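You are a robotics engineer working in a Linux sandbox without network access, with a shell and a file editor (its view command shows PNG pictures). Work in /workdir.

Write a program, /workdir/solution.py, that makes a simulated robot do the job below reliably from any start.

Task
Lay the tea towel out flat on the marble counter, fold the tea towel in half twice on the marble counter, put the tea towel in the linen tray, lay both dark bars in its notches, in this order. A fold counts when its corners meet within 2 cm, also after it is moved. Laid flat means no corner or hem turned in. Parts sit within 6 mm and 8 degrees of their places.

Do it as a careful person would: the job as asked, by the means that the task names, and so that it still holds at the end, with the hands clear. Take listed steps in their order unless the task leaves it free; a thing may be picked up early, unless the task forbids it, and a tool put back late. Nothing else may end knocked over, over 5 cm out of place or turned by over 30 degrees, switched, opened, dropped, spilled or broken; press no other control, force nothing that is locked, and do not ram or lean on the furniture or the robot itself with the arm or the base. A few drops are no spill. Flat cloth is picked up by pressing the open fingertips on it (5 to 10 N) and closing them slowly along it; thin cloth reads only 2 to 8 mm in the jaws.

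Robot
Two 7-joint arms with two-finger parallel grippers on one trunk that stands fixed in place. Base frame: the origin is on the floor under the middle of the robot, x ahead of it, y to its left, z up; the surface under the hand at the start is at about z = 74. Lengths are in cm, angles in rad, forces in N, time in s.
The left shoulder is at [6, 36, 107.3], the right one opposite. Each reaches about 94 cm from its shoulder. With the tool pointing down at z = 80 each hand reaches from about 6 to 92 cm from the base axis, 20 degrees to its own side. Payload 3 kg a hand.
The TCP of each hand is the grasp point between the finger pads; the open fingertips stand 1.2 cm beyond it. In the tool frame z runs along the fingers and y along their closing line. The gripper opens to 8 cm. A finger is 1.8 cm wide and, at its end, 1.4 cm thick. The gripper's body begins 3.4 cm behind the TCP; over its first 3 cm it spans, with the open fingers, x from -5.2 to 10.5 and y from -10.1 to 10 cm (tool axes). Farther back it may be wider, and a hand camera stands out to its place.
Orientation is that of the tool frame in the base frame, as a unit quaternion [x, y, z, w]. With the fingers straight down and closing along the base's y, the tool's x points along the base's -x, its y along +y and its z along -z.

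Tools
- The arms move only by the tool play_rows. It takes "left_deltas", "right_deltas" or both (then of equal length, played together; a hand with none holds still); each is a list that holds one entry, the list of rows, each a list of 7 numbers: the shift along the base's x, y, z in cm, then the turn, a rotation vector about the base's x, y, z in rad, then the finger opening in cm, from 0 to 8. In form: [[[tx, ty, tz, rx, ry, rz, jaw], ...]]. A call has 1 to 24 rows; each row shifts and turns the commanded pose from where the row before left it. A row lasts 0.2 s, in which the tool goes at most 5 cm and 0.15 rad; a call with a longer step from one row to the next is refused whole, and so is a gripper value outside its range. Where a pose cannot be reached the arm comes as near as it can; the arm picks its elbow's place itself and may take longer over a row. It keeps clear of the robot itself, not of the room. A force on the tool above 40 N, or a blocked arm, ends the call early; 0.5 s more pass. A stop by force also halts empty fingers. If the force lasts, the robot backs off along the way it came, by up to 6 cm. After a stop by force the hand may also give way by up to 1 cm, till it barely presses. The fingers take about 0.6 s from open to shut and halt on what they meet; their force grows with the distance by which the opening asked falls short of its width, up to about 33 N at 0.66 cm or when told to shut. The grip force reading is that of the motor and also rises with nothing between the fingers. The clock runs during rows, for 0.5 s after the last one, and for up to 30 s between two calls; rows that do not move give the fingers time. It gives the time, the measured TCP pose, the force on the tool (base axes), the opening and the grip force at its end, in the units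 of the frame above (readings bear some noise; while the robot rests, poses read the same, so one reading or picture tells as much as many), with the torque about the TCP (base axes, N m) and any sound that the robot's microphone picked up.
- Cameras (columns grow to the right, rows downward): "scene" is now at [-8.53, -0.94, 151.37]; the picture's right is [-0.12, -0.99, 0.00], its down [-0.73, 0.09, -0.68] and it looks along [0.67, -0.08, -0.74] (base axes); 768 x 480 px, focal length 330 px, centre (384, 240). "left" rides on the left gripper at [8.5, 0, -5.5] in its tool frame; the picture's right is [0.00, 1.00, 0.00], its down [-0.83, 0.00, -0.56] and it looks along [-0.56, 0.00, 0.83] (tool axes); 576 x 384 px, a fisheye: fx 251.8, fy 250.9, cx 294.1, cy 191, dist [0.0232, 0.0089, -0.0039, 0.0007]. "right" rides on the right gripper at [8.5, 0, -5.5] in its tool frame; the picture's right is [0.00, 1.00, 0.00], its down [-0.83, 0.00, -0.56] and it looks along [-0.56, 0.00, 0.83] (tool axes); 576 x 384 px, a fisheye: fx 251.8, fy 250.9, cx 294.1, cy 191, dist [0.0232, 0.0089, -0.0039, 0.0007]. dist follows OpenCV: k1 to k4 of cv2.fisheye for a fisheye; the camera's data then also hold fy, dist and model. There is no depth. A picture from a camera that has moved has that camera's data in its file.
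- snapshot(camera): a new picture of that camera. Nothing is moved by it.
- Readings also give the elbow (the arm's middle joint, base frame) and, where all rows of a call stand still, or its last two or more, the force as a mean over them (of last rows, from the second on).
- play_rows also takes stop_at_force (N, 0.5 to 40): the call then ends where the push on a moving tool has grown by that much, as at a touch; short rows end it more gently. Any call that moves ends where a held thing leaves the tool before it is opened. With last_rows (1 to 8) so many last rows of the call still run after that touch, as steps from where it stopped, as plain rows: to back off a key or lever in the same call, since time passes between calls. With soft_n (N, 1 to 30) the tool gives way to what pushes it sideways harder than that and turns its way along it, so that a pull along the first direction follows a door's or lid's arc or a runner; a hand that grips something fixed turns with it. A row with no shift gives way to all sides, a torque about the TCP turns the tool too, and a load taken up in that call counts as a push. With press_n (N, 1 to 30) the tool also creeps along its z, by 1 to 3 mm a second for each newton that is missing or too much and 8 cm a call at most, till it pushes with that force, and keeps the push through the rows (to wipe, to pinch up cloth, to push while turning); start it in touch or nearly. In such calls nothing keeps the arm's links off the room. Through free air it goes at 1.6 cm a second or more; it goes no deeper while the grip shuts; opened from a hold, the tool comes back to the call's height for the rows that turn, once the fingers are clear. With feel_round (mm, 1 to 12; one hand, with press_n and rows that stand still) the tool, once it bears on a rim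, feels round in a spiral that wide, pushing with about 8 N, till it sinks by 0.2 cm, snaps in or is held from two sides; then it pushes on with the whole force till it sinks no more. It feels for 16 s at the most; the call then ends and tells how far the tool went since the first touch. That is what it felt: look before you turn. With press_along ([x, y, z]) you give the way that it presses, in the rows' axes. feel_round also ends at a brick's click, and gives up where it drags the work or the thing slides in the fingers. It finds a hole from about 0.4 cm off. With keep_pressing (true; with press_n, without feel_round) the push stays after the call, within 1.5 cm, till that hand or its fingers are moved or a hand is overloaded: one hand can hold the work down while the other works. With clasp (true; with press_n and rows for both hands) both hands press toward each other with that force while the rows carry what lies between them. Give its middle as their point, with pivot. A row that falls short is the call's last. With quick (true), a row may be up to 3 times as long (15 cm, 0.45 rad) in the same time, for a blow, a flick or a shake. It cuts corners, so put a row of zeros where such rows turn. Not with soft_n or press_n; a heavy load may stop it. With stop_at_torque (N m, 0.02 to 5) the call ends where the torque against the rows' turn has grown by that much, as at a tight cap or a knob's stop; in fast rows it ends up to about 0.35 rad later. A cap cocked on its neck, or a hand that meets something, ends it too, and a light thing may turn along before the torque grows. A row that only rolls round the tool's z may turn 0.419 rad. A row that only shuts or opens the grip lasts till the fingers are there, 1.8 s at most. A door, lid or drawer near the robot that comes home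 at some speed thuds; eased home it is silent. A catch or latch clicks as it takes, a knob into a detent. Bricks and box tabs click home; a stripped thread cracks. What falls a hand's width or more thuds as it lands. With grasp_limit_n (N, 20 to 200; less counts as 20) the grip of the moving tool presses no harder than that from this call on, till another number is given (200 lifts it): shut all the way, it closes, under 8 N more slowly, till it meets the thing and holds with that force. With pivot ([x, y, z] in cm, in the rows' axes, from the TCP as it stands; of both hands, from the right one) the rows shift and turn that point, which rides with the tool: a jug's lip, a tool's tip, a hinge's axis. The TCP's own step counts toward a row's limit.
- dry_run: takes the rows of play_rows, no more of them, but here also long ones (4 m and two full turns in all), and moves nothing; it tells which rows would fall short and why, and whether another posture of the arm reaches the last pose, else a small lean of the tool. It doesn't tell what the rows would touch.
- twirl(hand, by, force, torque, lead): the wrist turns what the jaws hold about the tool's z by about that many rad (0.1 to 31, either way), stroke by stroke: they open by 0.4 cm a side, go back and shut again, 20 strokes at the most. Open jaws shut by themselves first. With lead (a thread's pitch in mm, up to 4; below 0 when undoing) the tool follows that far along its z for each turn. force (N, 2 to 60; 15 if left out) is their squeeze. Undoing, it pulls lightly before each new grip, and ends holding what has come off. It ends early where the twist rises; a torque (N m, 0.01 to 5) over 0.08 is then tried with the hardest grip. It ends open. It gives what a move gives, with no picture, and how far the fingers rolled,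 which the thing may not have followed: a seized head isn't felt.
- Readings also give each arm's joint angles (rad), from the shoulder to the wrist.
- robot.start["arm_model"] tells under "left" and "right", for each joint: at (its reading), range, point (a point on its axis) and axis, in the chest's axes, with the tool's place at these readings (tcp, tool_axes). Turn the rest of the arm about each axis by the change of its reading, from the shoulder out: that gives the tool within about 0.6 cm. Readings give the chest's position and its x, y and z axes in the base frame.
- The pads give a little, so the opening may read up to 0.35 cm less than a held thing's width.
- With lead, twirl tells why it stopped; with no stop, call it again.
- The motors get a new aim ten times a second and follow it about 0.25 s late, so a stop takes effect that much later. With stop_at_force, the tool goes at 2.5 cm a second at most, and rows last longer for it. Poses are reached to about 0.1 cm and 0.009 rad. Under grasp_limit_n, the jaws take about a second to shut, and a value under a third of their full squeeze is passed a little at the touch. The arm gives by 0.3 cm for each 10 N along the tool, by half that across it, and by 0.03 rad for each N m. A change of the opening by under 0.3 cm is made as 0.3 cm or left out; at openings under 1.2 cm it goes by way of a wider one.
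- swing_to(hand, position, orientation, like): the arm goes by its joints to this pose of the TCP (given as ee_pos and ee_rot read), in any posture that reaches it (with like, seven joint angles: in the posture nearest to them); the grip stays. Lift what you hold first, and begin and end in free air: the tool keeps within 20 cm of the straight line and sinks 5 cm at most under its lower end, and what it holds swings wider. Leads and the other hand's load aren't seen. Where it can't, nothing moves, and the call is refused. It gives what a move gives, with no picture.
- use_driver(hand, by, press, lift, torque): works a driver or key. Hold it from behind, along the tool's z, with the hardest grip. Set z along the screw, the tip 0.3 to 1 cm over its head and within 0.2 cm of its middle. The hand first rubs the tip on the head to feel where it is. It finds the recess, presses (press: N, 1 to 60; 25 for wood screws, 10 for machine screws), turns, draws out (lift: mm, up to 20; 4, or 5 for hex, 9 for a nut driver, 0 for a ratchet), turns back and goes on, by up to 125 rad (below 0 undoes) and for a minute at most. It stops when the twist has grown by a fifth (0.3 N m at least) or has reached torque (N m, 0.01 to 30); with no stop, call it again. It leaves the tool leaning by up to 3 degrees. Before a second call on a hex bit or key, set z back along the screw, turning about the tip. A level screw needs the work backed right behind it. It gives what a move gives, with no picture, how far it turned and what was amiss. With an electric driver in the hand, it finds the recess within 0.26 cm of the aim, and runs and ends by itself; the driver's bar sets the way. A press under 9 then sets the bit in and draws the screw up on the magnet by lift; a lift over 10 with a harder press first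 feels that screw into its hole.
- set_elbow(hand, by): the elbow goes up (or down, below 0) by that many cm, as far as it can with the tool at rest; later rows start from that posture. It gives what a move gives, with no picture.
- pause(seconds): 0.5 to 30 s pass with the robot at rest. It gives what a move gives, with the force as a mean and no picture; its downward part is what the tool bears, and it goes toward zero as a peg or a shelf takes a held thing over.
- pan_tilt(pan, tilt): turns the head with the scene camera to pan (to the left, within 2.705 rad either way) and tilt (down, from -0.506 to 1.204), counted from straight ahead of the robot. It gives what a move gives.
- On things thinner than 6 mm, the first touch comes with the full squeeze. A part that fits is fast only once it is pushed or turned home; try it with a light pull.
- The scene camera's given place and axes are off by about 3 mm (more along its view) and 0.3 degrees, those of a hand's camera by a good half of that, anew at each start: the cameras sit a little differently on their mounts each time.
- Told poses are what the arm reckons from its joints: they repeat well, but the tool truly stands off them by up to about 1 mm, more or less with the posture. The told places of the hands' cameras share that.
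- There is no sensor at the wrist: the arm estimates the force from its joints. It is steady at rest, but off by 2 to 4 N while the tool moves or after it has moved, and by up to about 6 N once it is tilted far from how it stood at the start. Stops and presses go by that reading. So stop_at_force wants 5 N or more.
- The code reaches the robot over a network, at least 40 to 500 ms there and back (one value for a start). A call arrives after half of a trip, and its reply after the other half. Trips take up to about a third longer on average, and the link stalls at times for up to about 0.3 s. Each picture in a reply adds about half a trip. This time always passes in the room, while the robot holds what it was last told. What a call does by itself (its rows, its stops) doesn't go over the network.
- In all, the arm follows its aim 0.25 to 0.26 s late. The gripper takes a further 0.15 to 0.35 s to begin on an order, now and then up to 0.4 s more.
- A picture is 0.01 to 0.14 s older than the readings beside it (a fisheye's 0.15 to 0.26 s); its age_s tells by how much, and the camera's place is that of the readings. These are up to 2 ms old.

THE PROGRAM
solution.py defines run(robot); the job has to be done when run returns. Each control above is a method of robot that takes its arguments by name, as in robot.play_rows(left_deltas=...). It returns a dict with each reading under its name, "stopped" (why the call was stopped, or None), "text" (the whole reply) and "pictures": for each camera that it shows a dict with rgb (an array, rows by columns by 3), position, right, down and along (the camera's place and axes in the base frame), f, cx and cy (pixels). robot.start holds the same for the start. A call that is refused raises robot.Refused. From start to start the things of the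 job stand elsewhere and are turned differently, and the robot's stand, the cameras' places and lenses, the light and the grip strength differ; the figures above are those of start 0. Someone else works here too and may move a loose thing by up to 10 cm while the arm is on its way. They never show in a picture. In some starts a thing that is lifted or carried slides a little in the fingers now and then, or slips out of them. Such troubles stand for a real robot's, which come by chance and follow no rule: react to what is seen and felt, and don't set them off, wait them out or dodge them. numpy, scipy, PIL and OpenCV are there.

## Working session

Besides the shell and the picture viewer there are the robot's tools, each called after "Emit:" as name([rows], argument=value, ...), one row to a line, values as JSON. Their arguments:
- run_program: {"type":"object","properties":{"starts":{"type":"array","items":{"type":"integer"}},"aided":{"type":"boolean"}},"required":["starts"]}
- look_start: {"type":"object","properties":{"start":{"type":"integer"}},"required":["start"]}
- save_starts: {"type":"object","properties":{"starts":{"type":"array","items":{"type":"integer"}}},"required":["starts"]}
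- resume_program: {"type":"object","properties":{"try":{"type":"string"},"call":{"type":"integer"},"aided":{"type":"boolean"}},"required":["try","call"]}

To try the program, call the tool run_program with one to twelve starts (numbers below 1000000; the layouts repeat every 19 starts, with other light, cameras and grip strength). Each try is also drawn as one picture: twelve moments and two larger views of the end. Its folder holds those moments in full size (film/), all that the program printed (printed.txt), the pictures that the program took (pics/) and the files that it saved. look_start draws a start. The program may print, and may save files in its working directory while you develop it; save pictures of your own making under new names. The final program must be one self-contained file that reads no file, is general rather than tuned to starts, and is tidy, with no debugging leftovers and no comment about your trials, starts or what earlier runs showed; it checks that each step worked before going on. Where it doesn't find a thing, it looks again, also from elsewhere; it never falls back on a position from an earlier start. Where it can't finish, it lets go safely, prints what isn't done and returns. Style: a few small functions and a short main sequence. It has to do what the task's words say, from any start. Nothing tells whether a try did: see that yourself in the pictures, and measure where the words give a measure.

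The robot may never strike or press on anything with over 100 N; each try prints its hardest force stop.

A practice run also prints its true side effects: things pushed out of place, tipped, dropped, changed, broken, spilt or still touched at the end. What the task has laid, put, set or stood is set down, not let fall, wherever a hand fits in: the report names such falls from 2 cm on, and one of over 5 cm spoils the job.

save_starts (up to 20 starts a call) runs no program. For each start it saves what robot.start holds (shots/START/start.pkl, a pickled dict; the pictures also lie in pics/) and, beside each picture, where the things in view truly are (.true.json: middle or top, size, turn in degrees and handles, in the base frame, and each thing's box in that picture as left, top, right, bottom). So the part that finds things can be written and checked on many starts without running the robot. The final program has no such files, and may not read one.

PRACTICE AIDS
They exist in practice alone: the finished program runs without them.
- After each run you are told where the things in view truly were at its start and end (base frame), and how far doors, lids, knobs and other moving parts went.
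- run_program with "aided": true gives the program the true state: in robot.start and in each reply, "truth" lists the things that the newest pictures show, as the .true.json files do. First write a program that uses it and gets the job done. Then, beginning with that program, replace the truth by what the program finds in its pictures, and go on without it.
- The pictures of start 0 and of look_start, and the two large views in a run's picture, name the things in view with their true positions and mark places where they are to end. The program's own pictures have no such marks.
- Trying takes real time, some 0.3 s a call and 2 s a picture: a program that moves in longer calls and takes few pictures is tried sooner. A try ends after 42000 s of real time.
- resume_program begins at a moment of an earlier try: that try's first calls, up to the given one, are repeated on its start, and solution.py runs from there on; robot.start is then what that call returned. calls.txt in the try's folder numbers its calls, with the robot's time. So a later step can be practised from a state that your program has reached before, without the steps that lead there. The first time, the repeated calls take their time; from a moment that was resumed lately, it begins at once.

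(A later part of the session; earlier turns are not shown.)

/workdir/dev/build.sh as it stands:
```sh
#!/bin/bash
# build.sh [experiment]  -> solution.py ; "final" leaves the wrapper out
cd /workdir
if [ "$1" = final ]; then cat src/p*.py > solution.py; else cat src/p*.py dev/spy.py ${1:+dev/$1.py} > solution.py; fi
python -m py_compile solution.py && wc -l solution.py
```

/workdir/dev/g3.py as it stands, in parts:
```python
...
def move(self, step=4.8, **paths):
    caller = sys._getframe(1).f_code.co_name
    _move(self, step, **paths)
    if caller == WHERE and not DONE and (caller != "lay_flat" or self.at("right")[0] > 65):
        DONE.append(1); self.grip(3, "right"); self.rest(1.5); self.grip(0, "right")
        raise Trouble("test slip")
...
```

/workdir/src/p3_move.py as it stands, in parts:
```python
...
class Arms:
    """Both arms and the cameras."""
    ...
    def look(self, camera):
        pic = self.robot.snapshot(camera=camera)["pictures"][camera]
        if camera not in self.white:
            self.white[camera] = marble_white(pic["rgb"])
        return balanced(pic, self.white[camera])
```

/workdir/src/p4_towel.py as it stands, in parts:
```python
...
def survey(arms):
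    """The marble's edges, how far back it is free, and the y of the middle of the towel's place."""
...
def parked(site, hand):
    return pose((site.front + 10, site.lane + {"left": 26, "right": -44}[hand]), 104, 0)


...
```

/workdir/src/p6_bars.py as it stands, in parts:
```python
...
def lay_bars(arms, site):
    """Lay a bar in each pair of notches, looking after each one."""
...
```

View /workdir/v/a.png

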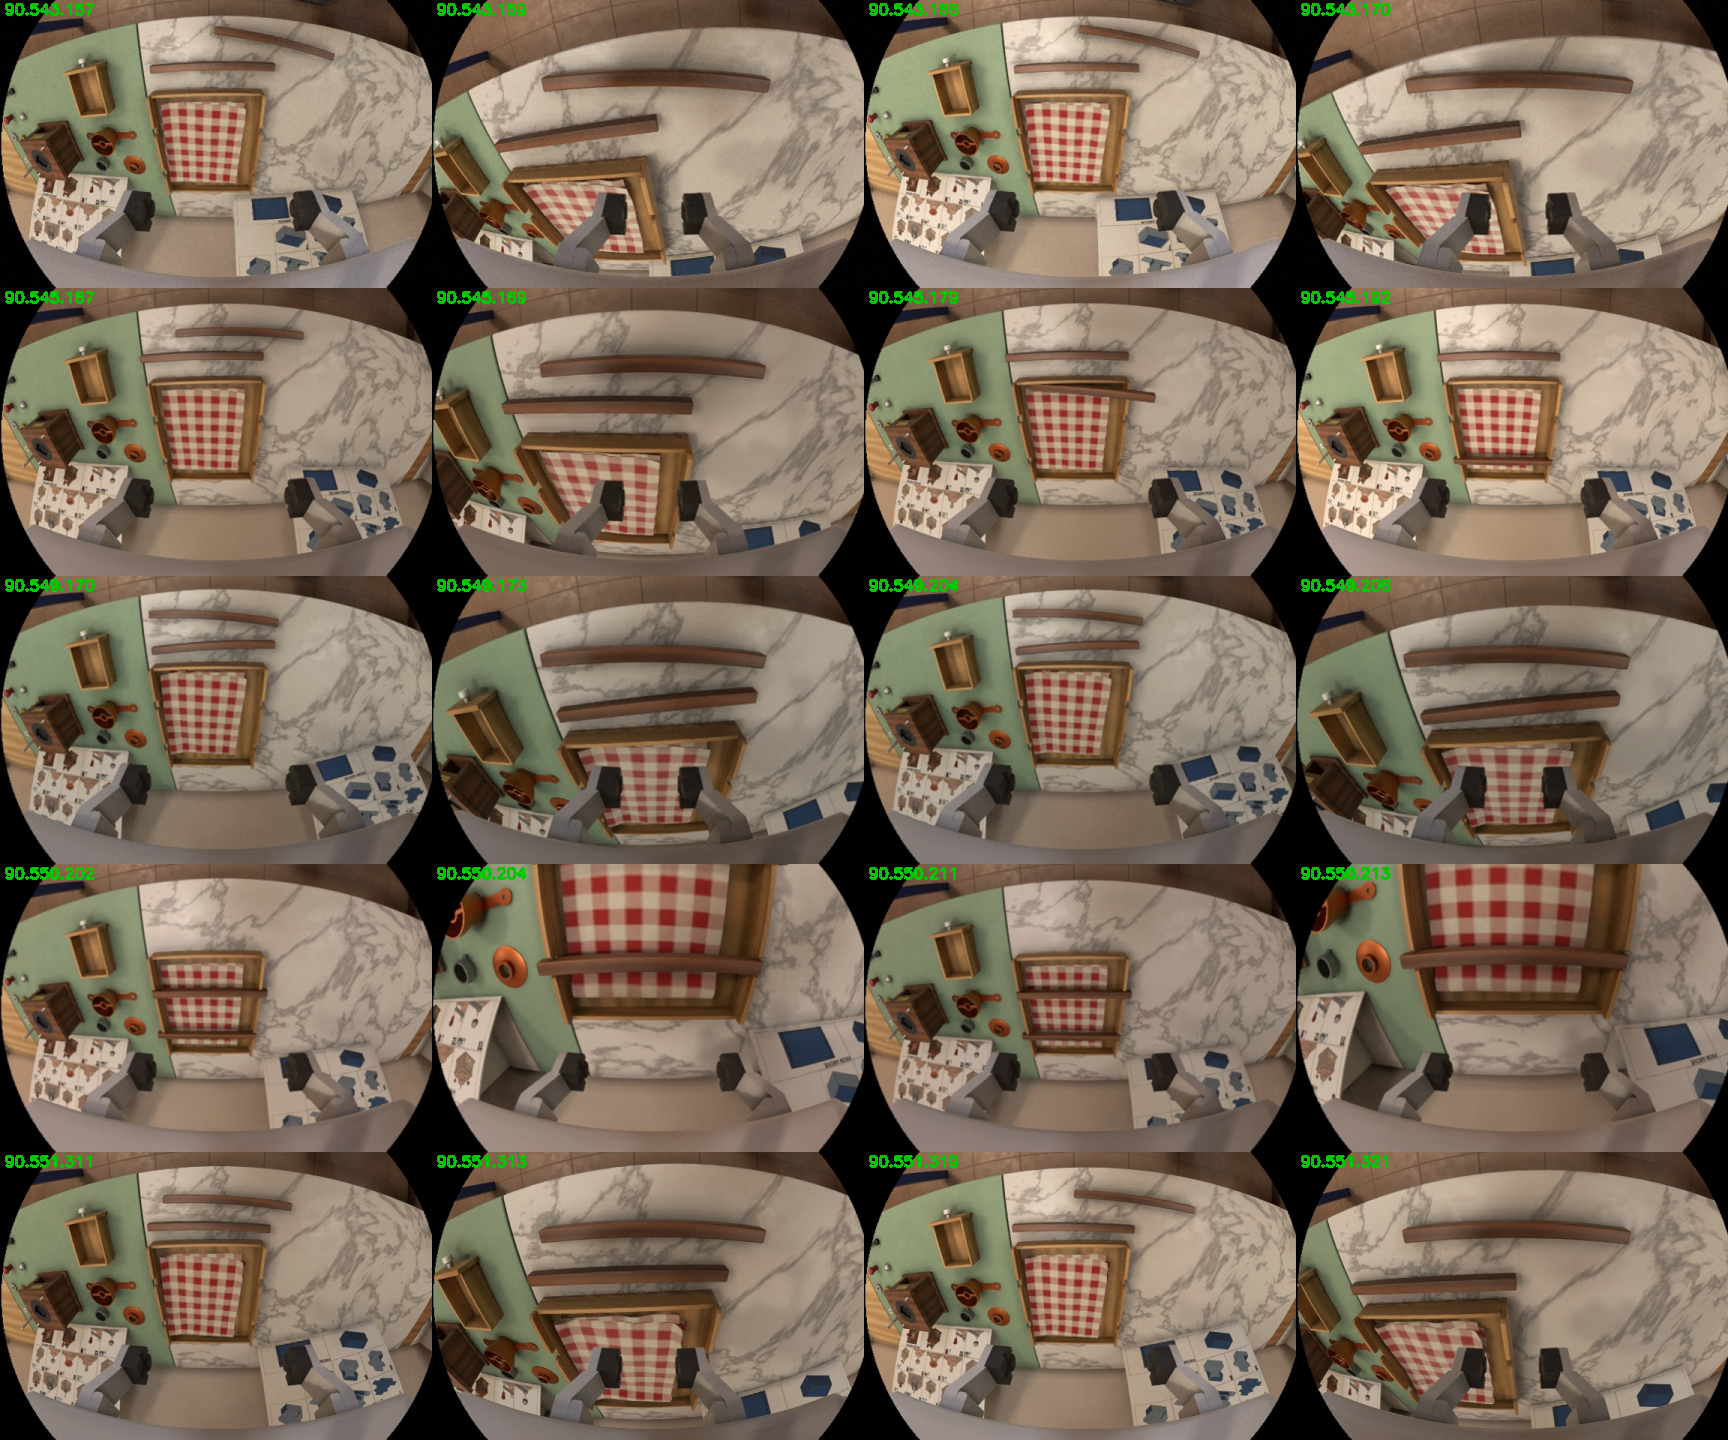

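```bash
cd /workdir && cat > dev/b1.py <<'E'
# bars alone, with pictures of the held bar
_feel = Arms.feel
def feel(self, force, **paths):
    if sys._getframe(1).f_code.co_name == "seat_bar": self.look("right"); self.look("scene")
    return _feel(self, force, **paths)
Arms.feel = feel
ROUNDS = 7
def trial(robot):
    arms = Arms(robot); site = survey(arms)
    arms.move(left=[parked(site, "left")])
    lay_bars(arms, site)
E
dev/build.sh b1
```

```text
1501 solution.py
```

Emit:
run_program(starts=[541,543,545,547,549,553,555,557,559,561,563,565], aided=true)

```text
start 541: the program ran to its end; ended at 61 s after 44 calls; force stops 0; side effects: none; picture: runs/091_start541/film.png
truly, at the start (base frame, cm): tea towel middle [51.8, 35.2, 76.2], its own corners [[35.4, 32.4, 74.1], [49.0, 28.6, 74.1], [62.5, 42.7, 74.1], [57.3, 38.6, 77.5]], 21% lying open; marble counter top [64.9, 1.0, 74.0], turned 90.0 degrees; linen tray top [63.5, -37.0, 74.8], turned -90.0 degrees; dark bar middle [39.1, -29.6, 74.8], turned -92.0 degrees; dark bar middle [45.3, -44.2, 74.8], turned -96.0 degrees; mailer leaflet middle [77.1, 3.1, 88.7], turned -77.0 degrees; linen tray middle [63.5, -37.0, 76.3], turned -90.0 degrees; pusher block middle [64.0, 57.5, 75.8], turned -90.0 degrees; thick washer middle [56.5, 58.5, 74.4], turned -90.0 degrees; grounds drawer middle [46.4, -62.8, 76.3], turned -90.0 degrees; wing nut middle [45.0, 57.5, 75.2], turned -120.0 degrees
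truly, at the end (base frame, cm): tea towel middle [51.8, 35.2, 76.2], its own corners [[35.4, 32.4, 74.1], [49.0, 28.6, 74.1], [62.5, 42.7, 74.1], [57.3, 38.6, 77.5]], 21% lying open; marble counter top [64.9, 1.0, 74.0], turned 90.0 degrees; linen tray top [63.5, -37.0, 74.8], turned -90.0 degrees; dark bar middle [69.6, -37.2, 78.0], turned -90.0 degrees; dark bar middle [57.5, -36.9, 78.0], turned -89.0 degrees; linen tray middle [63.5, -37.0, 76.3], turned -90.0 degrees; hopper lid middle [70.5, -58.3, 74.7], turned -90.0 degrees; copper hopper middle [60.5, -62.8, 76.3], turned -90.0 degrees; wing nut middle [45.0, 57.5, 75.2], turned -120.0 degrees; grounds drawer middle [46.4, -62.8, 76.3], turned -90.0 degrees; thick washer middle [56.5, 58.5, 74.4], turned -90.0 degrees; wing nut middle [49.5, 64.5, 75.2], turned -70.0 degrees; ring burr middle [69.5, -68.3, 75.1], turned -20.0 degrees; pusher block middle [64.0, 57.5, 75.8], turned -90.0 degrees; thick washer middle [57.5, 65.0, 74.4], turned -90.0 degrees; follower disc middle [68.0, 65.0, 75.8], turned -90.0 degrees
truly, parts that move: blue mailer right inner wall turns from 90 (shut) to 0 (open) degrees: -0 at the start, -0 to -0 on the way, -0 at the end; blue mailer right wall top turns from 90 (shut) to 0 (open) degrees: -0 at the start, -0 to -0 on the way, -0 at the end; blue mailer right outer wall turns from 90 (shut) to 0 (open) degrees: -0 at the start, -0 to -0 on the way, -0 at the end

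start 543: the program ran to its end; ended at 75 s after 46 calls; force stops 0; side effects: none; picture: runs/091_start543/film.png
truly, at the start (base frame, cm): tea towel middle [64.5, 23.9, 76.0], its own corners [[48.5, 22.6, 74.1], [63.2, 17.3, 74.1], [74.0, 31.6, 74.1], [65.2, 24.5, 80.3]], 22% lying open; marble counter top [70.0, -14.0, 74.0], turned 90.0 degrees; linen tray top [68.5, -52.0, 74.8], turned -90.0 degrees; dark bar middle [44.5, -38.0, 74.8], turned 82.0 degrees; dark bar middle [49.6, -50.7, 74.8], turned -90.0 degrees
truly, at the end (base frame, cm): tea towel middle [64.5, 23.9, 76.0], its own corners [[48.5, 22.6, 74.1], [63.2, 17.3, 74.1], [74.0, 31.6, 74.1], [65.2, 24.5, 80.3]], 22% lying open; marble counter top [70.0, -14.0, 74.0], turned 90.0 degrees; linen tray top [68.0, -52.0, 74.8], turned -90.0 degrees; dark bar middle [73.9, -51.9, 78.0], turned 90.0 degrees; dark bar middle [61.9, -52.2, 78.0], turned -90.0 degrees; linen tray middle [68.0, -52.0, 76.3], turned -90.0 degrees; hopper lid middle [75.5, -73.3, 74.7], turned -90.0 degrees; copper hopper middle [65.5, -77.8, 76.3], turned -90.0 degrees; wing nut middle [50.0, 42.5, 75.2], turned -120.0 degrees; grounds drawer middle [51.4, -77.8, 76.3], turned -90.0 degrees; thick washer middle [61.5, 43.5, 74.4], turned -90.0 degrees; wing nut middle [54.5, 49.5, 75.2], turned -70.0 degrees; pusher block middle [69.0, 42.5, 75.8], turned -90.0 degrees; thick washer middle [62.5, 50.0, 74.4], turned -90.0 degrees; ring burr middle [74.5, -83.3, 75.1], turned -20.0 degrees; mailer leaflet middle [93.7, -24.3, 88.7], turned -90.0 degrees
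truly, parts that move: blue mailer right front ear turns from 90 (shut) to 0 (open) degrees: -0 at the start, -0 to -0 on the way, -0 at the end; blue mailer right inner wall turns from 90 (shut) to 0 (open) degrees: -0 at the start, -0 to -0 on the way, -0 at the end

start 545: the program ran to its end; ended at 71 s after 44 calls; force stops 0; side effects: none; picture: runs/091_start545/film.png
truly, at the start (base frame, cm): tea towel middle [67.9, 36.0, 76.0], its own corners [[52.7, 33.6, 74.1], [67.1, 29.3, 74.1], [78.0, 43.3, 74.1], [72.1, 41.9, 76.0]], 21% lying open; marble counter top [79.9, 1.0, 74.0], turned 90.0 degrees; linen tray top [78.5, -37.0, 74.8], turned -90.0 degrees; dark bar middle [55.4, -30.2, 74.8], turned -90.0 degrees; dark bar middle [60.0, -37.9, 74.8], turned -91.0 degrees; linen tray middle [78.5, -37.0, 76.3], turned -90.0 degrees
truly, at the end (base frame, cm): tea towel middle [67.9, 36.0, 76.0], its own corners [[52.7, 33.6, 74.1], [67.1, 29.3, 74.1], [78.0, 43.3, 74.1], [72.1, 41.9, 76.0]], 21% lying open; marble counter top [79.9, 1.0, 74.0], turned 90.0 degrees; linen tray top [78.5, -37.0, 74.8], turned -90.0 degrees; dark bar middle [84.6, -37.0, 78.0], turned -90.0 degrees; dark bar middle [72.5, -37.0, 78.0], turned -90.0 degrees; linen tray middle [78.5, -37.0, 76.3], turned -90.0 degrees; hopper lid middle [85.5, -58.3, 74.7], turned -90.0 degrees; copper hopper middle [75.5, -62.8, 76.3], turned -90.0 degrees; wing nut middle [60.0, 57.5, 75.2], turned -120.0 degrees; grounds drawer middle [61.4, -62.8, 76.3], turned -90.0 degrees; thick washer middle [71.5, 58.5, 74.4], turned -90.0 degrees; ring burr middle [84.5, -68.3, 75.1], turned -20.0 degrees; wing nut middle [64.5, 64.5, 75.2], turned -70.0 degrees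; pusher block middle [79.0, 57.5, 75.8], turned -90.0 degrees; thick washer middle [72.5, 65.0, 74.4], turned -90.0 degrees; follower disc middle [83.0, 65.0, 75.8], turned -90.0 degrees

start 547: the program ran to its end; ended at 117 s after 76 calls; force stops 0; side effects: none; picture: runs/091_start547/film.png
truly, at the start (base frame, cm): tea towel middle [73.4, 42.6, 76.2], its own corners [[57.6, 40.1, 74.1], [70.2, 35.9, 74.1], [83.6, 50.1, 74.1], [77.6, 47.2, 78.1]], 21% lying open; marble counter top [79.9, 6.0, 74.0], turned 90.0 degrees; linen tray top [78.5, -32.0, 74.8], turned -90.0 degrees; dark bar middle [55.4, -19.7, 74.8], turned -96.0 degrees; dark bar middle [61.2, -32.0, 74.8], turned -91.0 degrees; linen tray middle [78.5, -32.0, 76.3], turned -90.0 degrees; mailer leaflet middle [96.9, 2.9, 88.7], turned -102.0 degrees
truly, at the end (base frame, cm): tea towel middle [73.4, 42.6, 76.2], its own corners [[57.6, 40.1, 74.1], [70.2, 35.9, 74.1], [83.6, 50.1, 74.1], [77.6, 47.2, 78.1]], 21% lying open; marble counter top [79.9, 6.0, 74.0], turned 90.0 degrees; linen tray top [78.5, -32.0, 74.8], turned -90.0 degrees; dark bar middle [84.6, -32.1, 78.0], turned -90.0 degrees; dark bar middle [72.6, -32.0, 78.0], turned -90.0 degrees; linen tray middle [78.5, -32.0, 76.3], turned -90.0 degrees; hopper lid middle [85.5, -53.3, 74.7], turned -90.0 degrees; copper hopper middle [75.5, -57.8, 76.3], turned -90.0 degrees; grounds drawer middle [61.4, -57.8, 76.3], turned -90.0 degrees; wing nut middle [60.0, 62.5, 75.2], turned -120.0 degrees; thick washer middle [71.5, 63.5, 74.4], turned -90.0 degrees; ring burr middle [84.5, -63.3, 75.1], turned -20.0 degrees; wing nut middle [64.5, 69.5, 75.2], turned -70.0 degrees; pusher block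 middle [79.0, 62.5, 75.8], turned -90.0 degrees; thick washer middle [72.5, 70.0, 74.4], turned -90.0 degrees; mailer leaflet middle [96.9, 2.9, 88.7], turned -102.0 degrees
truly, parts that move: blue mailer right front ear turns from 90 (shut) to 0 (open) degrees: -0 at the start, -0 to -0 on the way, -0 at the end; blue mailer right outer wall turns from 90 (shut) to 0 (open) degrees: -0 at the start, -0 to -0 on the way, -0 at the end; blue mailer front wall turns from 90 (shut) to 0 (open) degrees: 0 at the start, 0 to 0 on the way, 0 at the end

start 549: the program ran to its end; ended at 117 s after 79 calls; force stops 0; side effects: none; picture: runs/091_start549/film.png
truly, at the start (base frame, cm): tea towel middle [60.0, 28.2, 76.1], its own corners [[44.4, 31.5, 74.1], [56.0, 22.7, 74.1], [70.5, 32.5, 74.1], [65.5, 33.4, 78.6]], 22% lying open; marble counter top [70.0, -4.0, 74.0], turned 90.0 degrees; linen tray top [68.5, -42.0, 74.8], turned -90.0 degrees; dark bar middle [45.0, -40.8, 74.8], turned -95.0 degrees; dark bar middle [50.9, -41.0, 74.8], turned 92.0 degrees; linen tray middle [68.5, -42.0, 76.3], turned -90.0 degrees; mailer leaflet middle [86.6, 6.6, 88.7], turned -77.0 degrees; grounds drawer middle [51.4, -67.8, 76.3], turned -90.0 degrees; copper hopper middle [65.5, -67.8, 76.3], turned -90.0 degrees
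truly, at the end (base frame, cm): tea towel middle [60.0, 28.2, 76.1], its own corners [[44.4, 31.5, 74.1], [56.0, 22.7, 74.1], [70.5, 32.5, 74.1], [65.5, 33.4, 78.6]], 22% lying open; marble counter top [70.0, -4.0, 74.0], turned 90.0 degrees; linen tray top [67.9, -42.0, 74.8], turned -90.0 degrees; dark bar middle [73.9, -42.0, 78.0], turned -90.0 degrees; dark bar middle [61.9, -42.2, 78.0], turned 90.0 degrees; linen tray middle [67.9, -42.0, 76.3], turned -90.0 degrees; hopper lid middle [75.5, -63.3, 74.7], turned -90.0 degrees; copper hopper middle [65.5, -67.8, 76.3], turned -90.0 degrees; grounds drawer middle [51.4, -67.8, 76.3], turned -90.0 degrees; wing nut middle [50.0, 52.5, 75.2], turned -120.0 degrees; thick washer middle [61.5, 53.5, 74.4], turned -90.0 degrees; ring burr middle [74.5, -73.3, 75.1], turned -20.0 degrees; wing nut middle [54.5, 59.5, 75.2], turned -70.0 degrees; pusher block middle [69.0, 52.5, 75.8], turned -90.0 degrees; thick washer middle [62.5, 60.0, 74.4], turned -90.0 degrees; follower disc middle [73.0, 60.0, 75.8], turned -90.0 degrees
truly, parts that move: blue mailer front wall turns from 90 (shut) to 0 (open) degrees: 0 at the start, 0 to 0 on the way, 0 at the end

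start 553: the program ran to its end; ended at 94 s after 62 calls; force stops 0; side effects: none; picture: runs/091_start553/film.png
truly, at the start (base frame, cm): tea towel middle [63.0, 27.7, 75.9], its own corners [[47.2, 24.6, 74.1], [60.1, 20.1, 74.1], [71.7, 35.6, 74.1], [67.3, 35.6, 74.7]], 21% lying open; marble counter top [69.9, -4.0, 74.0], turned 90.0 degrees; linen tray top [68.5, -42.0, 74.8], turned -90.0 degrees; dark bar middle [45.6, -32.2, 74.8], turned -95.0 degrees; dark bar middle [50.4, -37.3, 74.8], turned -91.0 degrees; mailer leaflet middle [86.4, -1.4, 88.7], turned -93.0 degrees; linen tray middle [68.5, -42.0, 76.3], turned -90.0 degrees
truly, at the end (base frame, cm): tea towel middle [63.0, 27.7, 75.9], its own corners [[47.2, 24.6, 74.1], [60.1, 20.1, 74.1], [71.7, 35.6, 74.1], [67.3, 35.6, 74.7]], 21% lying open; marble counter top [69.9, -4.0, 74.0], turned 90.0 degrees; linen tray top [68.4, -42.0, 74.8], turned -90.0 degrees; dark bar middle [74.3, -42.0, 78.0], turned -90.0 degrees; dark bar middle [62.3, -42.0, 78.0], turned -90.0 degrees; linen tray middle [68.4, -42.0, 76.3], turned -90.0 degrees; hopper lid middle [75.5, -63.3, 74.7], turned -90.0 degrees; copper hopper middle [65.5, -67.8, 76.3], turned -90.0 degrees; wing nut middle [50.0, 52.5, 75.2], turned -120.0 degrees; grounds drawer middle [51.4, -67.8, 76.3], turned -90.0 degrees; thick washer middle [61.5, 53.5, 74.4], turned -90.0 degrees; ring burr middle [74.5, -73.3, 75.1], turned -20.0 degrees; wing nut middle [54.5, 59.5, 75.2], turned -70.0 degrees; pusher block middle [69.0, 52.5, 75.8], turned -90.0 degrees; thick washer middle [62.5, 60.0, 74.4], turned -90.0 degrees; follower disc middle [73.0, 60.0, 75.8], turned -90.0 degrees
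truly, parts that move: blue mailer right inner wall turns from 90 (shut) to 0 (open) degrees: -0 at the start, -0 to -0 on the way, -0 at the end; blue mailer right front ear turns from 90 (shut) to 0 (open) degrees: -0 at the start, -0 to -0 on the way, -0 at the end; blue mailer right outer wall turns from 90 (shut) to 0 (open) degrees: -0 at the start, -0 to -0 on the way, -0 at the end

start 555: the program ran to its end; ended at 116 s after 59 calls; force stops 0; side effects: none; picture: runs/091_start555/film.png
truly, at the start (base frame, cm): tea towel middle [65.4, 37.1, 75.9], its own corners [[49.2, 35.3, 74.1], [64.2, 30.4, 74.1], [74.0, 45.8, 74.1], [70.2, 41.0, 75.1]], 23% lying open; marble counter top [70.0, -4.0, 74.0], turned 90.0 degrees; linen tray top [68.5, -42.0, 74.8], turned -90.0 degrees; dark bar middle [46.2, -42.7, 74.8], turned -90.0 degrees; dark bar middle [51.3, -41.4, 74.8], turned -88.0 degrees; mailer leaflet middle [87.5, -2.2, 88.7], turned -99.0 degrees; linen tray middle [68.5, -42.0, 76.3], turned -90.0 degrees; wing nut middle [50.0, 52.5, 75.2], turned -120.0 degrees
truly, at the end (base frame, cm): tea towel middle [65.4, 37.1, 75.9], its own corners [[49.2, 35.3, 74.1], [64.2, 30.4, 74.1], [74.0, 45.8, 74.1], [70.2, 41.0, 75.1]], 23% lying open; marble counter top [70.0, -4.0, 74.0], turned 90.0 degrees; linen tray top [68.5, -42.0, 74.8], turned -90.0 degrees; dark bar middle [74.5, -42.4, 78.0], turned -90.0 degrees; dark bar middle [62.5, -41.9, 78.0], turned -90.0 degrees; linen tray middle [68.5, -42.0, 76.3], turned -90.0 degrees; hopper lid middle [75.5, -63.3, 74.7], turned -90.0 degrees; copper hopper middle [65.5, -67.8, 76.3], turned -90.0 degrees; wing nut middle [50.0, 52.5, 75.2], turned -120.0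 degrees; grounds drawer middle [51.4, -67.8, 76.3], turned -90.0 degrees; thick washer middle [61.5, 53.5, 74.4], turned -90.0 degrees; wing nut middle [54.5, 59.5, 75.2], turned -70.0 degrees; ring burr middle [74.5, -73.3, 75.1], turned -20.0 degrees; pusher block middle [69.0, 52.5, 75.8], turned -90.0 degrees; thick washer middle [62.5, 60.0, 74.4], turned -90.0 degrees; follower disc middle [73.0, 60.0, 75.8], turned -90.0 degrees
truly, parts that move: blue mailer right front ear turns from 90 (shut) to 0 (open) degrees: -0 at the start, -0 to -0 on the way, -0 at the end; blue mailer front wall turns from 90 (shut) to 0 (open) degrees: 0 at the start, 0 to 0 on the way, 0 at the end

start 557: the program ran to its end; ended at 75 s after 53 calls; force stops 0; side effects: none; picture: runs/091_start557/film.png
truly, at the start (base frame, cm): tea towel middle [59.9, 17.5, 75.9], its own corners [[44.7, 15.0, 74.1], [59.5, 10.9, 74.2], [68.0, 27.4, 74.1], [58.7, 15.3, 80.3]], 20% lying open; marble counter top [70.0, -14.0, 74.0], turned 90.0 degrees; linen tray top [68.5, -52.0, 74.8], turned -90.0 degrees; dark bar middle [44.4, -49.2, 74.8], turned -87.0 degrees; dark bar middle [49.7, -51.8, 74.8], turned -95.0 degrees; mailer leaflet middle [86.4, -7.9, 88.7], turned -98.0 degrees; linen tray middle [68.5, -52.0, 76.3], turned -90.0 degrees; grounds drawer middle [51.4, -77.8, 76.3], turned -90.0 degrees; copper hopper middle [65.5, -77.8, 76.3], turned -90.0 degrees
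truly, at the end (base frame, cm): tea towel middle [59.9, 17.5, 75.9], its own corners [[44.7, 15.0, 74.1], [59.5, 10.9, 74.2], [68.0, 27.4, 74.1], [58.7, 15.3, 80.3]], 20% lying open; marble counter top [70.0, -14.0, 74.0], turned 90.0 degrees; linen tray top [68.7, -52.0, 74.8], turned -90.0 degrees; dark bar middle [74.7, -52.0, 78.0], turned -90.0 degrees; dark bar middle [62.6, -52.1, 78.0], turned -90.0 degrees; linen tray middle [68.7, -52.0, 76.3], turned -90.0 degrees; hopper lid middle [75.5, -73.3, 74.7], turned -90.0 degrees; copper hopper middle [65.5, -77.8, 76.3], turned -90.0 degrees; wing nut middle [50.0, 42.5, 75.2], turned -120.0 degrees; grounds drawer middle [51.4, -77.8, 76.3], turned -90.0 degrees; thick washer middle [61.5, 43.5, 74.4], turned -90.0 degrees; wing nut middle [54.5, 49.5, 75.2], turned -70.0 degrees; pusher block middle [69.0, 42.5, 75.8], turned -90.0 degrees; thick washer middle [62.5, 50.0, 74.4], turned -90.0 degrees; ring burr middle [74.5, -83.3, 75.1], turned -20.0 degrees; follower disc middle [73.0, 50.0, 75.8], turned -90.0 degrees

start 559: the program ran to its end; ended at 160 s after 92 calls; force stops 0; side effects: none; picture: runs/091_start559/film.png
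truly, at the start (base frame, cm): tea towel middle [64.1, 29.7, 76.4], its own corners [[49.0, 34.8, 74.1], [59.4, 24.3, 74.2], [76.2, 32.4, 74.1], [62.6, 24.4, 78.0]], 20% lying open; marble counter top [70.0, -4.0, 74.0], turned 90.0 degrees; linen tray top [68.5, -42.0, 74.8], turned -90.0 degrees; dark bar middle [44.0, -40.4, 74.8], turned -94.0 degrees; dark bar middle [50.0, -38.5, 74.8], turned -91.0 degrees; mailer leaflet middle [83.2, 5.2, 88.7], turned -91.0 degrees; linen tray middle [68.5, -42.0, 76.3], turned -90.0 degrees
truly, at the end (base frame, cm): tea towel middle [64.1, 29.7, 76.4], its own corners [[49.0, 34.8, 74.1], [59.4, 24.3, 74.2], [76.2, 32.4, 74.1], [62.6, 24.4, 78.0]], 20% lying open; marble counter top [70.0, -4.0, 74.0], turned 90.0 degrees; linen tray top [68.5, -42.0, 74.8], turned -90.0 degrees; dark bar middle [72.9, -42.1, 79.4], turned -89.0 degrees; dark bar middle [62.5, -42.0, 78.0], turned -90.0 degrees; linen tray middle [68.5, -42.0, 76.3], turned -90.0 degrees; hopper lid middle [75.5, -63.3, 74.7], turned -90.0 degrees; copper hopper middle [65.5, -67.8, 76.3], turned -90.0 degrees; wing nut middle [50.0, 52.5, 75.2], turned -120.0 degrees; ring burr middle [74.5, -73.3, 75.1], turned -20.0 degrees; thick washer middle [61.5, 53.5, 74.4], turned -90.0 degrees; grounds drawer middle [51.4, -67.8, 76.3], turned -90.0 degrees; wing nut middle [54.5, 59.5, 75.2], turned -70.0 degrees; pusher block middle [69.0, 52.5, 75.8], turned -90.0 degrees; thick washer middle [62.5, 60.0, 74.4], turned -90.0 degrees; follower disc middle [73.0, 60.0, 75.8], turned -90.0 degrees

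start 561: the program ran to its end; ended at 64 s after 44 calls; force stops 0; side effects: none; picture: runs/091_start561/film.png
truly, at the start (base frame, cm): tea towel middle [63.5, 40.9, 75.9], its own corners [[47.8, 39.8, 74.1], [59.5, 34.5, 74.1], [73.6, 47.8, 74.1], [64.0, 48.0, 74.3]], 23% lying open; marble counter top [74.9, 1.0, 74.0], turned 90.0 degrees; linen tray top [73.5, -37.0, 74.8], turned -90.0 degrees; dark bar middle [47.9, -31.1, 74.8], turned -93.0 degrees; dark bar middle [55.3, -25.4, 74.8], turned 82.0 degrees; linen tray middle [73.5, -37.0, 76.3], turned -90.0 degrees; mailer leaflet middle [92.6, 14.0, 88.7], turned -85.0 degrees
truly, at the end (base frame, cm): tea towel middle [63.5, 40.9, 75.9], its own corners [[47.8, 39.8, 74.1], [59.5, 34.5, 74.1], [73.6, 47.8, 74.1], [64.0, 48.0, 74.3]], 23% lying open; marble counter top [74.9, 1.0, 74.0], turned 90.0 degrees; linen tray top [73.4, -37.0, 74.8], turned -90.0 degrees; dark bar middle [79.4, -37.0, 78.0], turned -90.0 degrees; dark bar middle [67.3, -37.0, 78.0], turned 90.0 degrees; linen tray middle [73.4, -37.0, 76.3], turned -90.0 degrees; hopper lid middle [80.5, -58.3, 74.7], turned -90.0 degrees; copper hopper middle [70.5, -62.8, 76.3], turned -90.0 degrees; wing nut middle [55.0, 57.5, 75.2], turned -120.0 degrees; grounds drawer middle [56.4, -62.8, 76.3], turned -90.0 degrees; thick washer middle [66.5, 58.5, 74.4], turned -90.0 degrees; ring burr middle [79.5, -68.3, 75.1], turned -20.0 degrees; wing nut middle [59.5, 64.5, 75.2], turned -70.0 degrees; pusher block middle [74.0, 57.5, 75.8], turned -90.0 degrees; thick washer middle [67.5, 65.0, 74.4], turned -90.0 degrees; follower disc middle [78.0, 65.0, 75.8], turned -90.0 degrees
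truly, parts that move: blue mailer right inner wall turns from 90 (shut) to 0 (open) degrees: -0 at the start, -0 to -0 on the way, -0 at the end; blue mailer right front ear turns from 90 (shut) to 0 (open) degrees: -0 at the start, -0 to -0 on the way, -0 at the end; blue mailer right outer wall turns from 90 (shut) to 0 (open) degrees: -0 at the start, -0 to -0 on the way, -0 at the end

start 563: the program ran to its end; ended at 92 s after 62 calls; force stops 0; side effects: none; picture: runs/091_start563/film.png
truly, at the start (base frame, cm): tea towel middle [59.9, 36.0, 76.1], its own corners [[44.1, 34.7, 74.1], [58.9, 29.5, 74.1], [69.5, 43.6, 74.1], [64.8, 41.6, 75.9]], 23% lying open; marble counter top [69.9, 1.0, 74.0], turned 90.0 degrees; linen tray top [68.5, -37.0, 74.8], turned -90.0 degrees; dark bar middle [44.8, -37.5, 74.8], turned -93.0 degrees; dark bar middle [51.1, -37.2, 74.8], turned -95.0 degrees; linen tray middle [68.5, -37.0, 76.3], turned -90.0 degrees; pusher block middle [69.0, 57.5, 75.8], turned -90.0 degrees; thick washer middle [61.5, 58.5, 74.4], turned -90.0 degrees; wing nut middle [50.0, 57.5, 75.2], turned -120.0 degrees; mailer leaflet middle [89.1, 0.4, 88.7], turned -80.0 degrees
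truly, at the end (base frame, cm): tea towel middle [59.9, 36.0, 76.1], its own corners [[44.1, 34.7, 74.1], [58.9, 29.5, 74.1], [69.5, 43.6, 74.1], [64.8, 41.6, 75.9]], 23% lying open; marble counter top [69.9, 1.0, 74.0], turned 90.0 degrees; linen tray top [68.5, -37.0, 74.8], turned -90.0 degrees; dark bar middle [74.5, -37.0, 78.0], turned -90.0 degrees; dark bar middle [62.4, -37.1, 78.0], turned -90.0 degrees; linen tray middle [68.5, -37.0, 76.3], turned -90.0 degrees; hopper lid middle [75.5, -58.3, 74.7], turned -90.0 degrees; copper hopper middle [65.5, -62.8, 76.3], turned -90.0 degrees; wing nut middle [50.0, 57.5, 75.2], turned -120.0 degrees; grounds drawer middle [51.4, -62.8, 76.3], turned -90.0 degrees; thick washer middle [61.5, 58.5, 74.4], turned -90.0 degrees; wing nut middle [54.5, 64.5, 75.2], turned -70.0 degrees; ring burr middle [74.5, -68.3, 75.1], turned -20.0 degrees; pusher block middle [69.0, 57.5, 75.8], turned -90.0 degrees; thick washer middle [62.5, 65.0, 74.4], turned -90.0 degrees; follower disc middle [73.0, 65.0, 75.8], turned -90.0 degrees
truly, parts that move: blue mailer right front ear turns from 90 (shut) to 0 (open) degrees: -0 at the start, -0 to -0 on the way, -0 at the end; blue mailer front wall turns from 90 (shut) to 0 (open) degrees: 0 at the start, 0 to 0 on the way, 0 at the end

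start 565: the program ran to its end; ended at 59 s after 44 calls; force stops 0; side effects: none; picture: runs/091_start565/film.png
truly, at the start (base frame, cm): tea towel middle [61.7, 40.0, 75.9], its own corners [[45.5, 37.3, 74.1], [60.0, 33.6, 74.1], [71.1, 49.2, 74.1], [65.2, 47.1, 75.0]], 23% lying open; marble counter top [74.9, 6.0, 74.0], turned 90.0 degrees; linen tray top [73.5, -32.0, 74.8], turned -90.0 degrees; dark bar middle [50.5, -26.4, 74.8], turned -93.0 degrees; dark bar middle [54.5, -30.7, 74.8], turned -90.0 degrees; linen tray middle [73.5, -32.0, 76.3], turned -90.0 degrees; mailer leaflet middle [89.5, 16.8, 88.7], turned -84.0 degrees
truly, at the end (base frame, cm): tea towel middle [61.7, 40.0, 75.9], its own corners [[45.5, 37.3, 74.1], [60.0, 33.6, 74.1], [71.1, 49.2, 74.1], [65.2, 47.1, 75.0]], 23% lying open; marble counter top [74.9, 6.0, 74.0], turned 90.0 degrees; linen tray top [73.3, -32.0, 74.8], turned -90.0 degrees; dark bar middle [79.2, -32.0, 78.0], turned -90.0 degrees; dark bar middle [67.2, -32.2, 78.0], turned -90.0 degrees; linen tray middle [73.3, -32.0, 76.3], turned -90.0 degrees; hopper lid middle [80.5, -53.3, 74.7], turned -90.0 degrees; copper hopper middle [70.5, -57.8, 76.3], turned -90.0 degrees; grounds drawer middle [56.4, -57.8, 76.3], turned -90.0 degrees; wing nut middle [55.0, 62.5, 75.2], turned -120.0 degrees; thick washer middle [66.5, 63.5, 74.4], turned -90.0 degrees; ring burr middle [79.5, -63.3, 75.1], turned -20.0 degrees; wing nut middle [59.5, 69.5, 75.2], turned -70.0 degrees; pusher block middle [74.0, 62.5, 75.8], turned -90.0 degrees; thick washer middle [67.5, 70.0, 74.4], turned -90.0 degrees; follower disc middle [78.0, 70.0, 75.8], turned -90.0 degrees
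```

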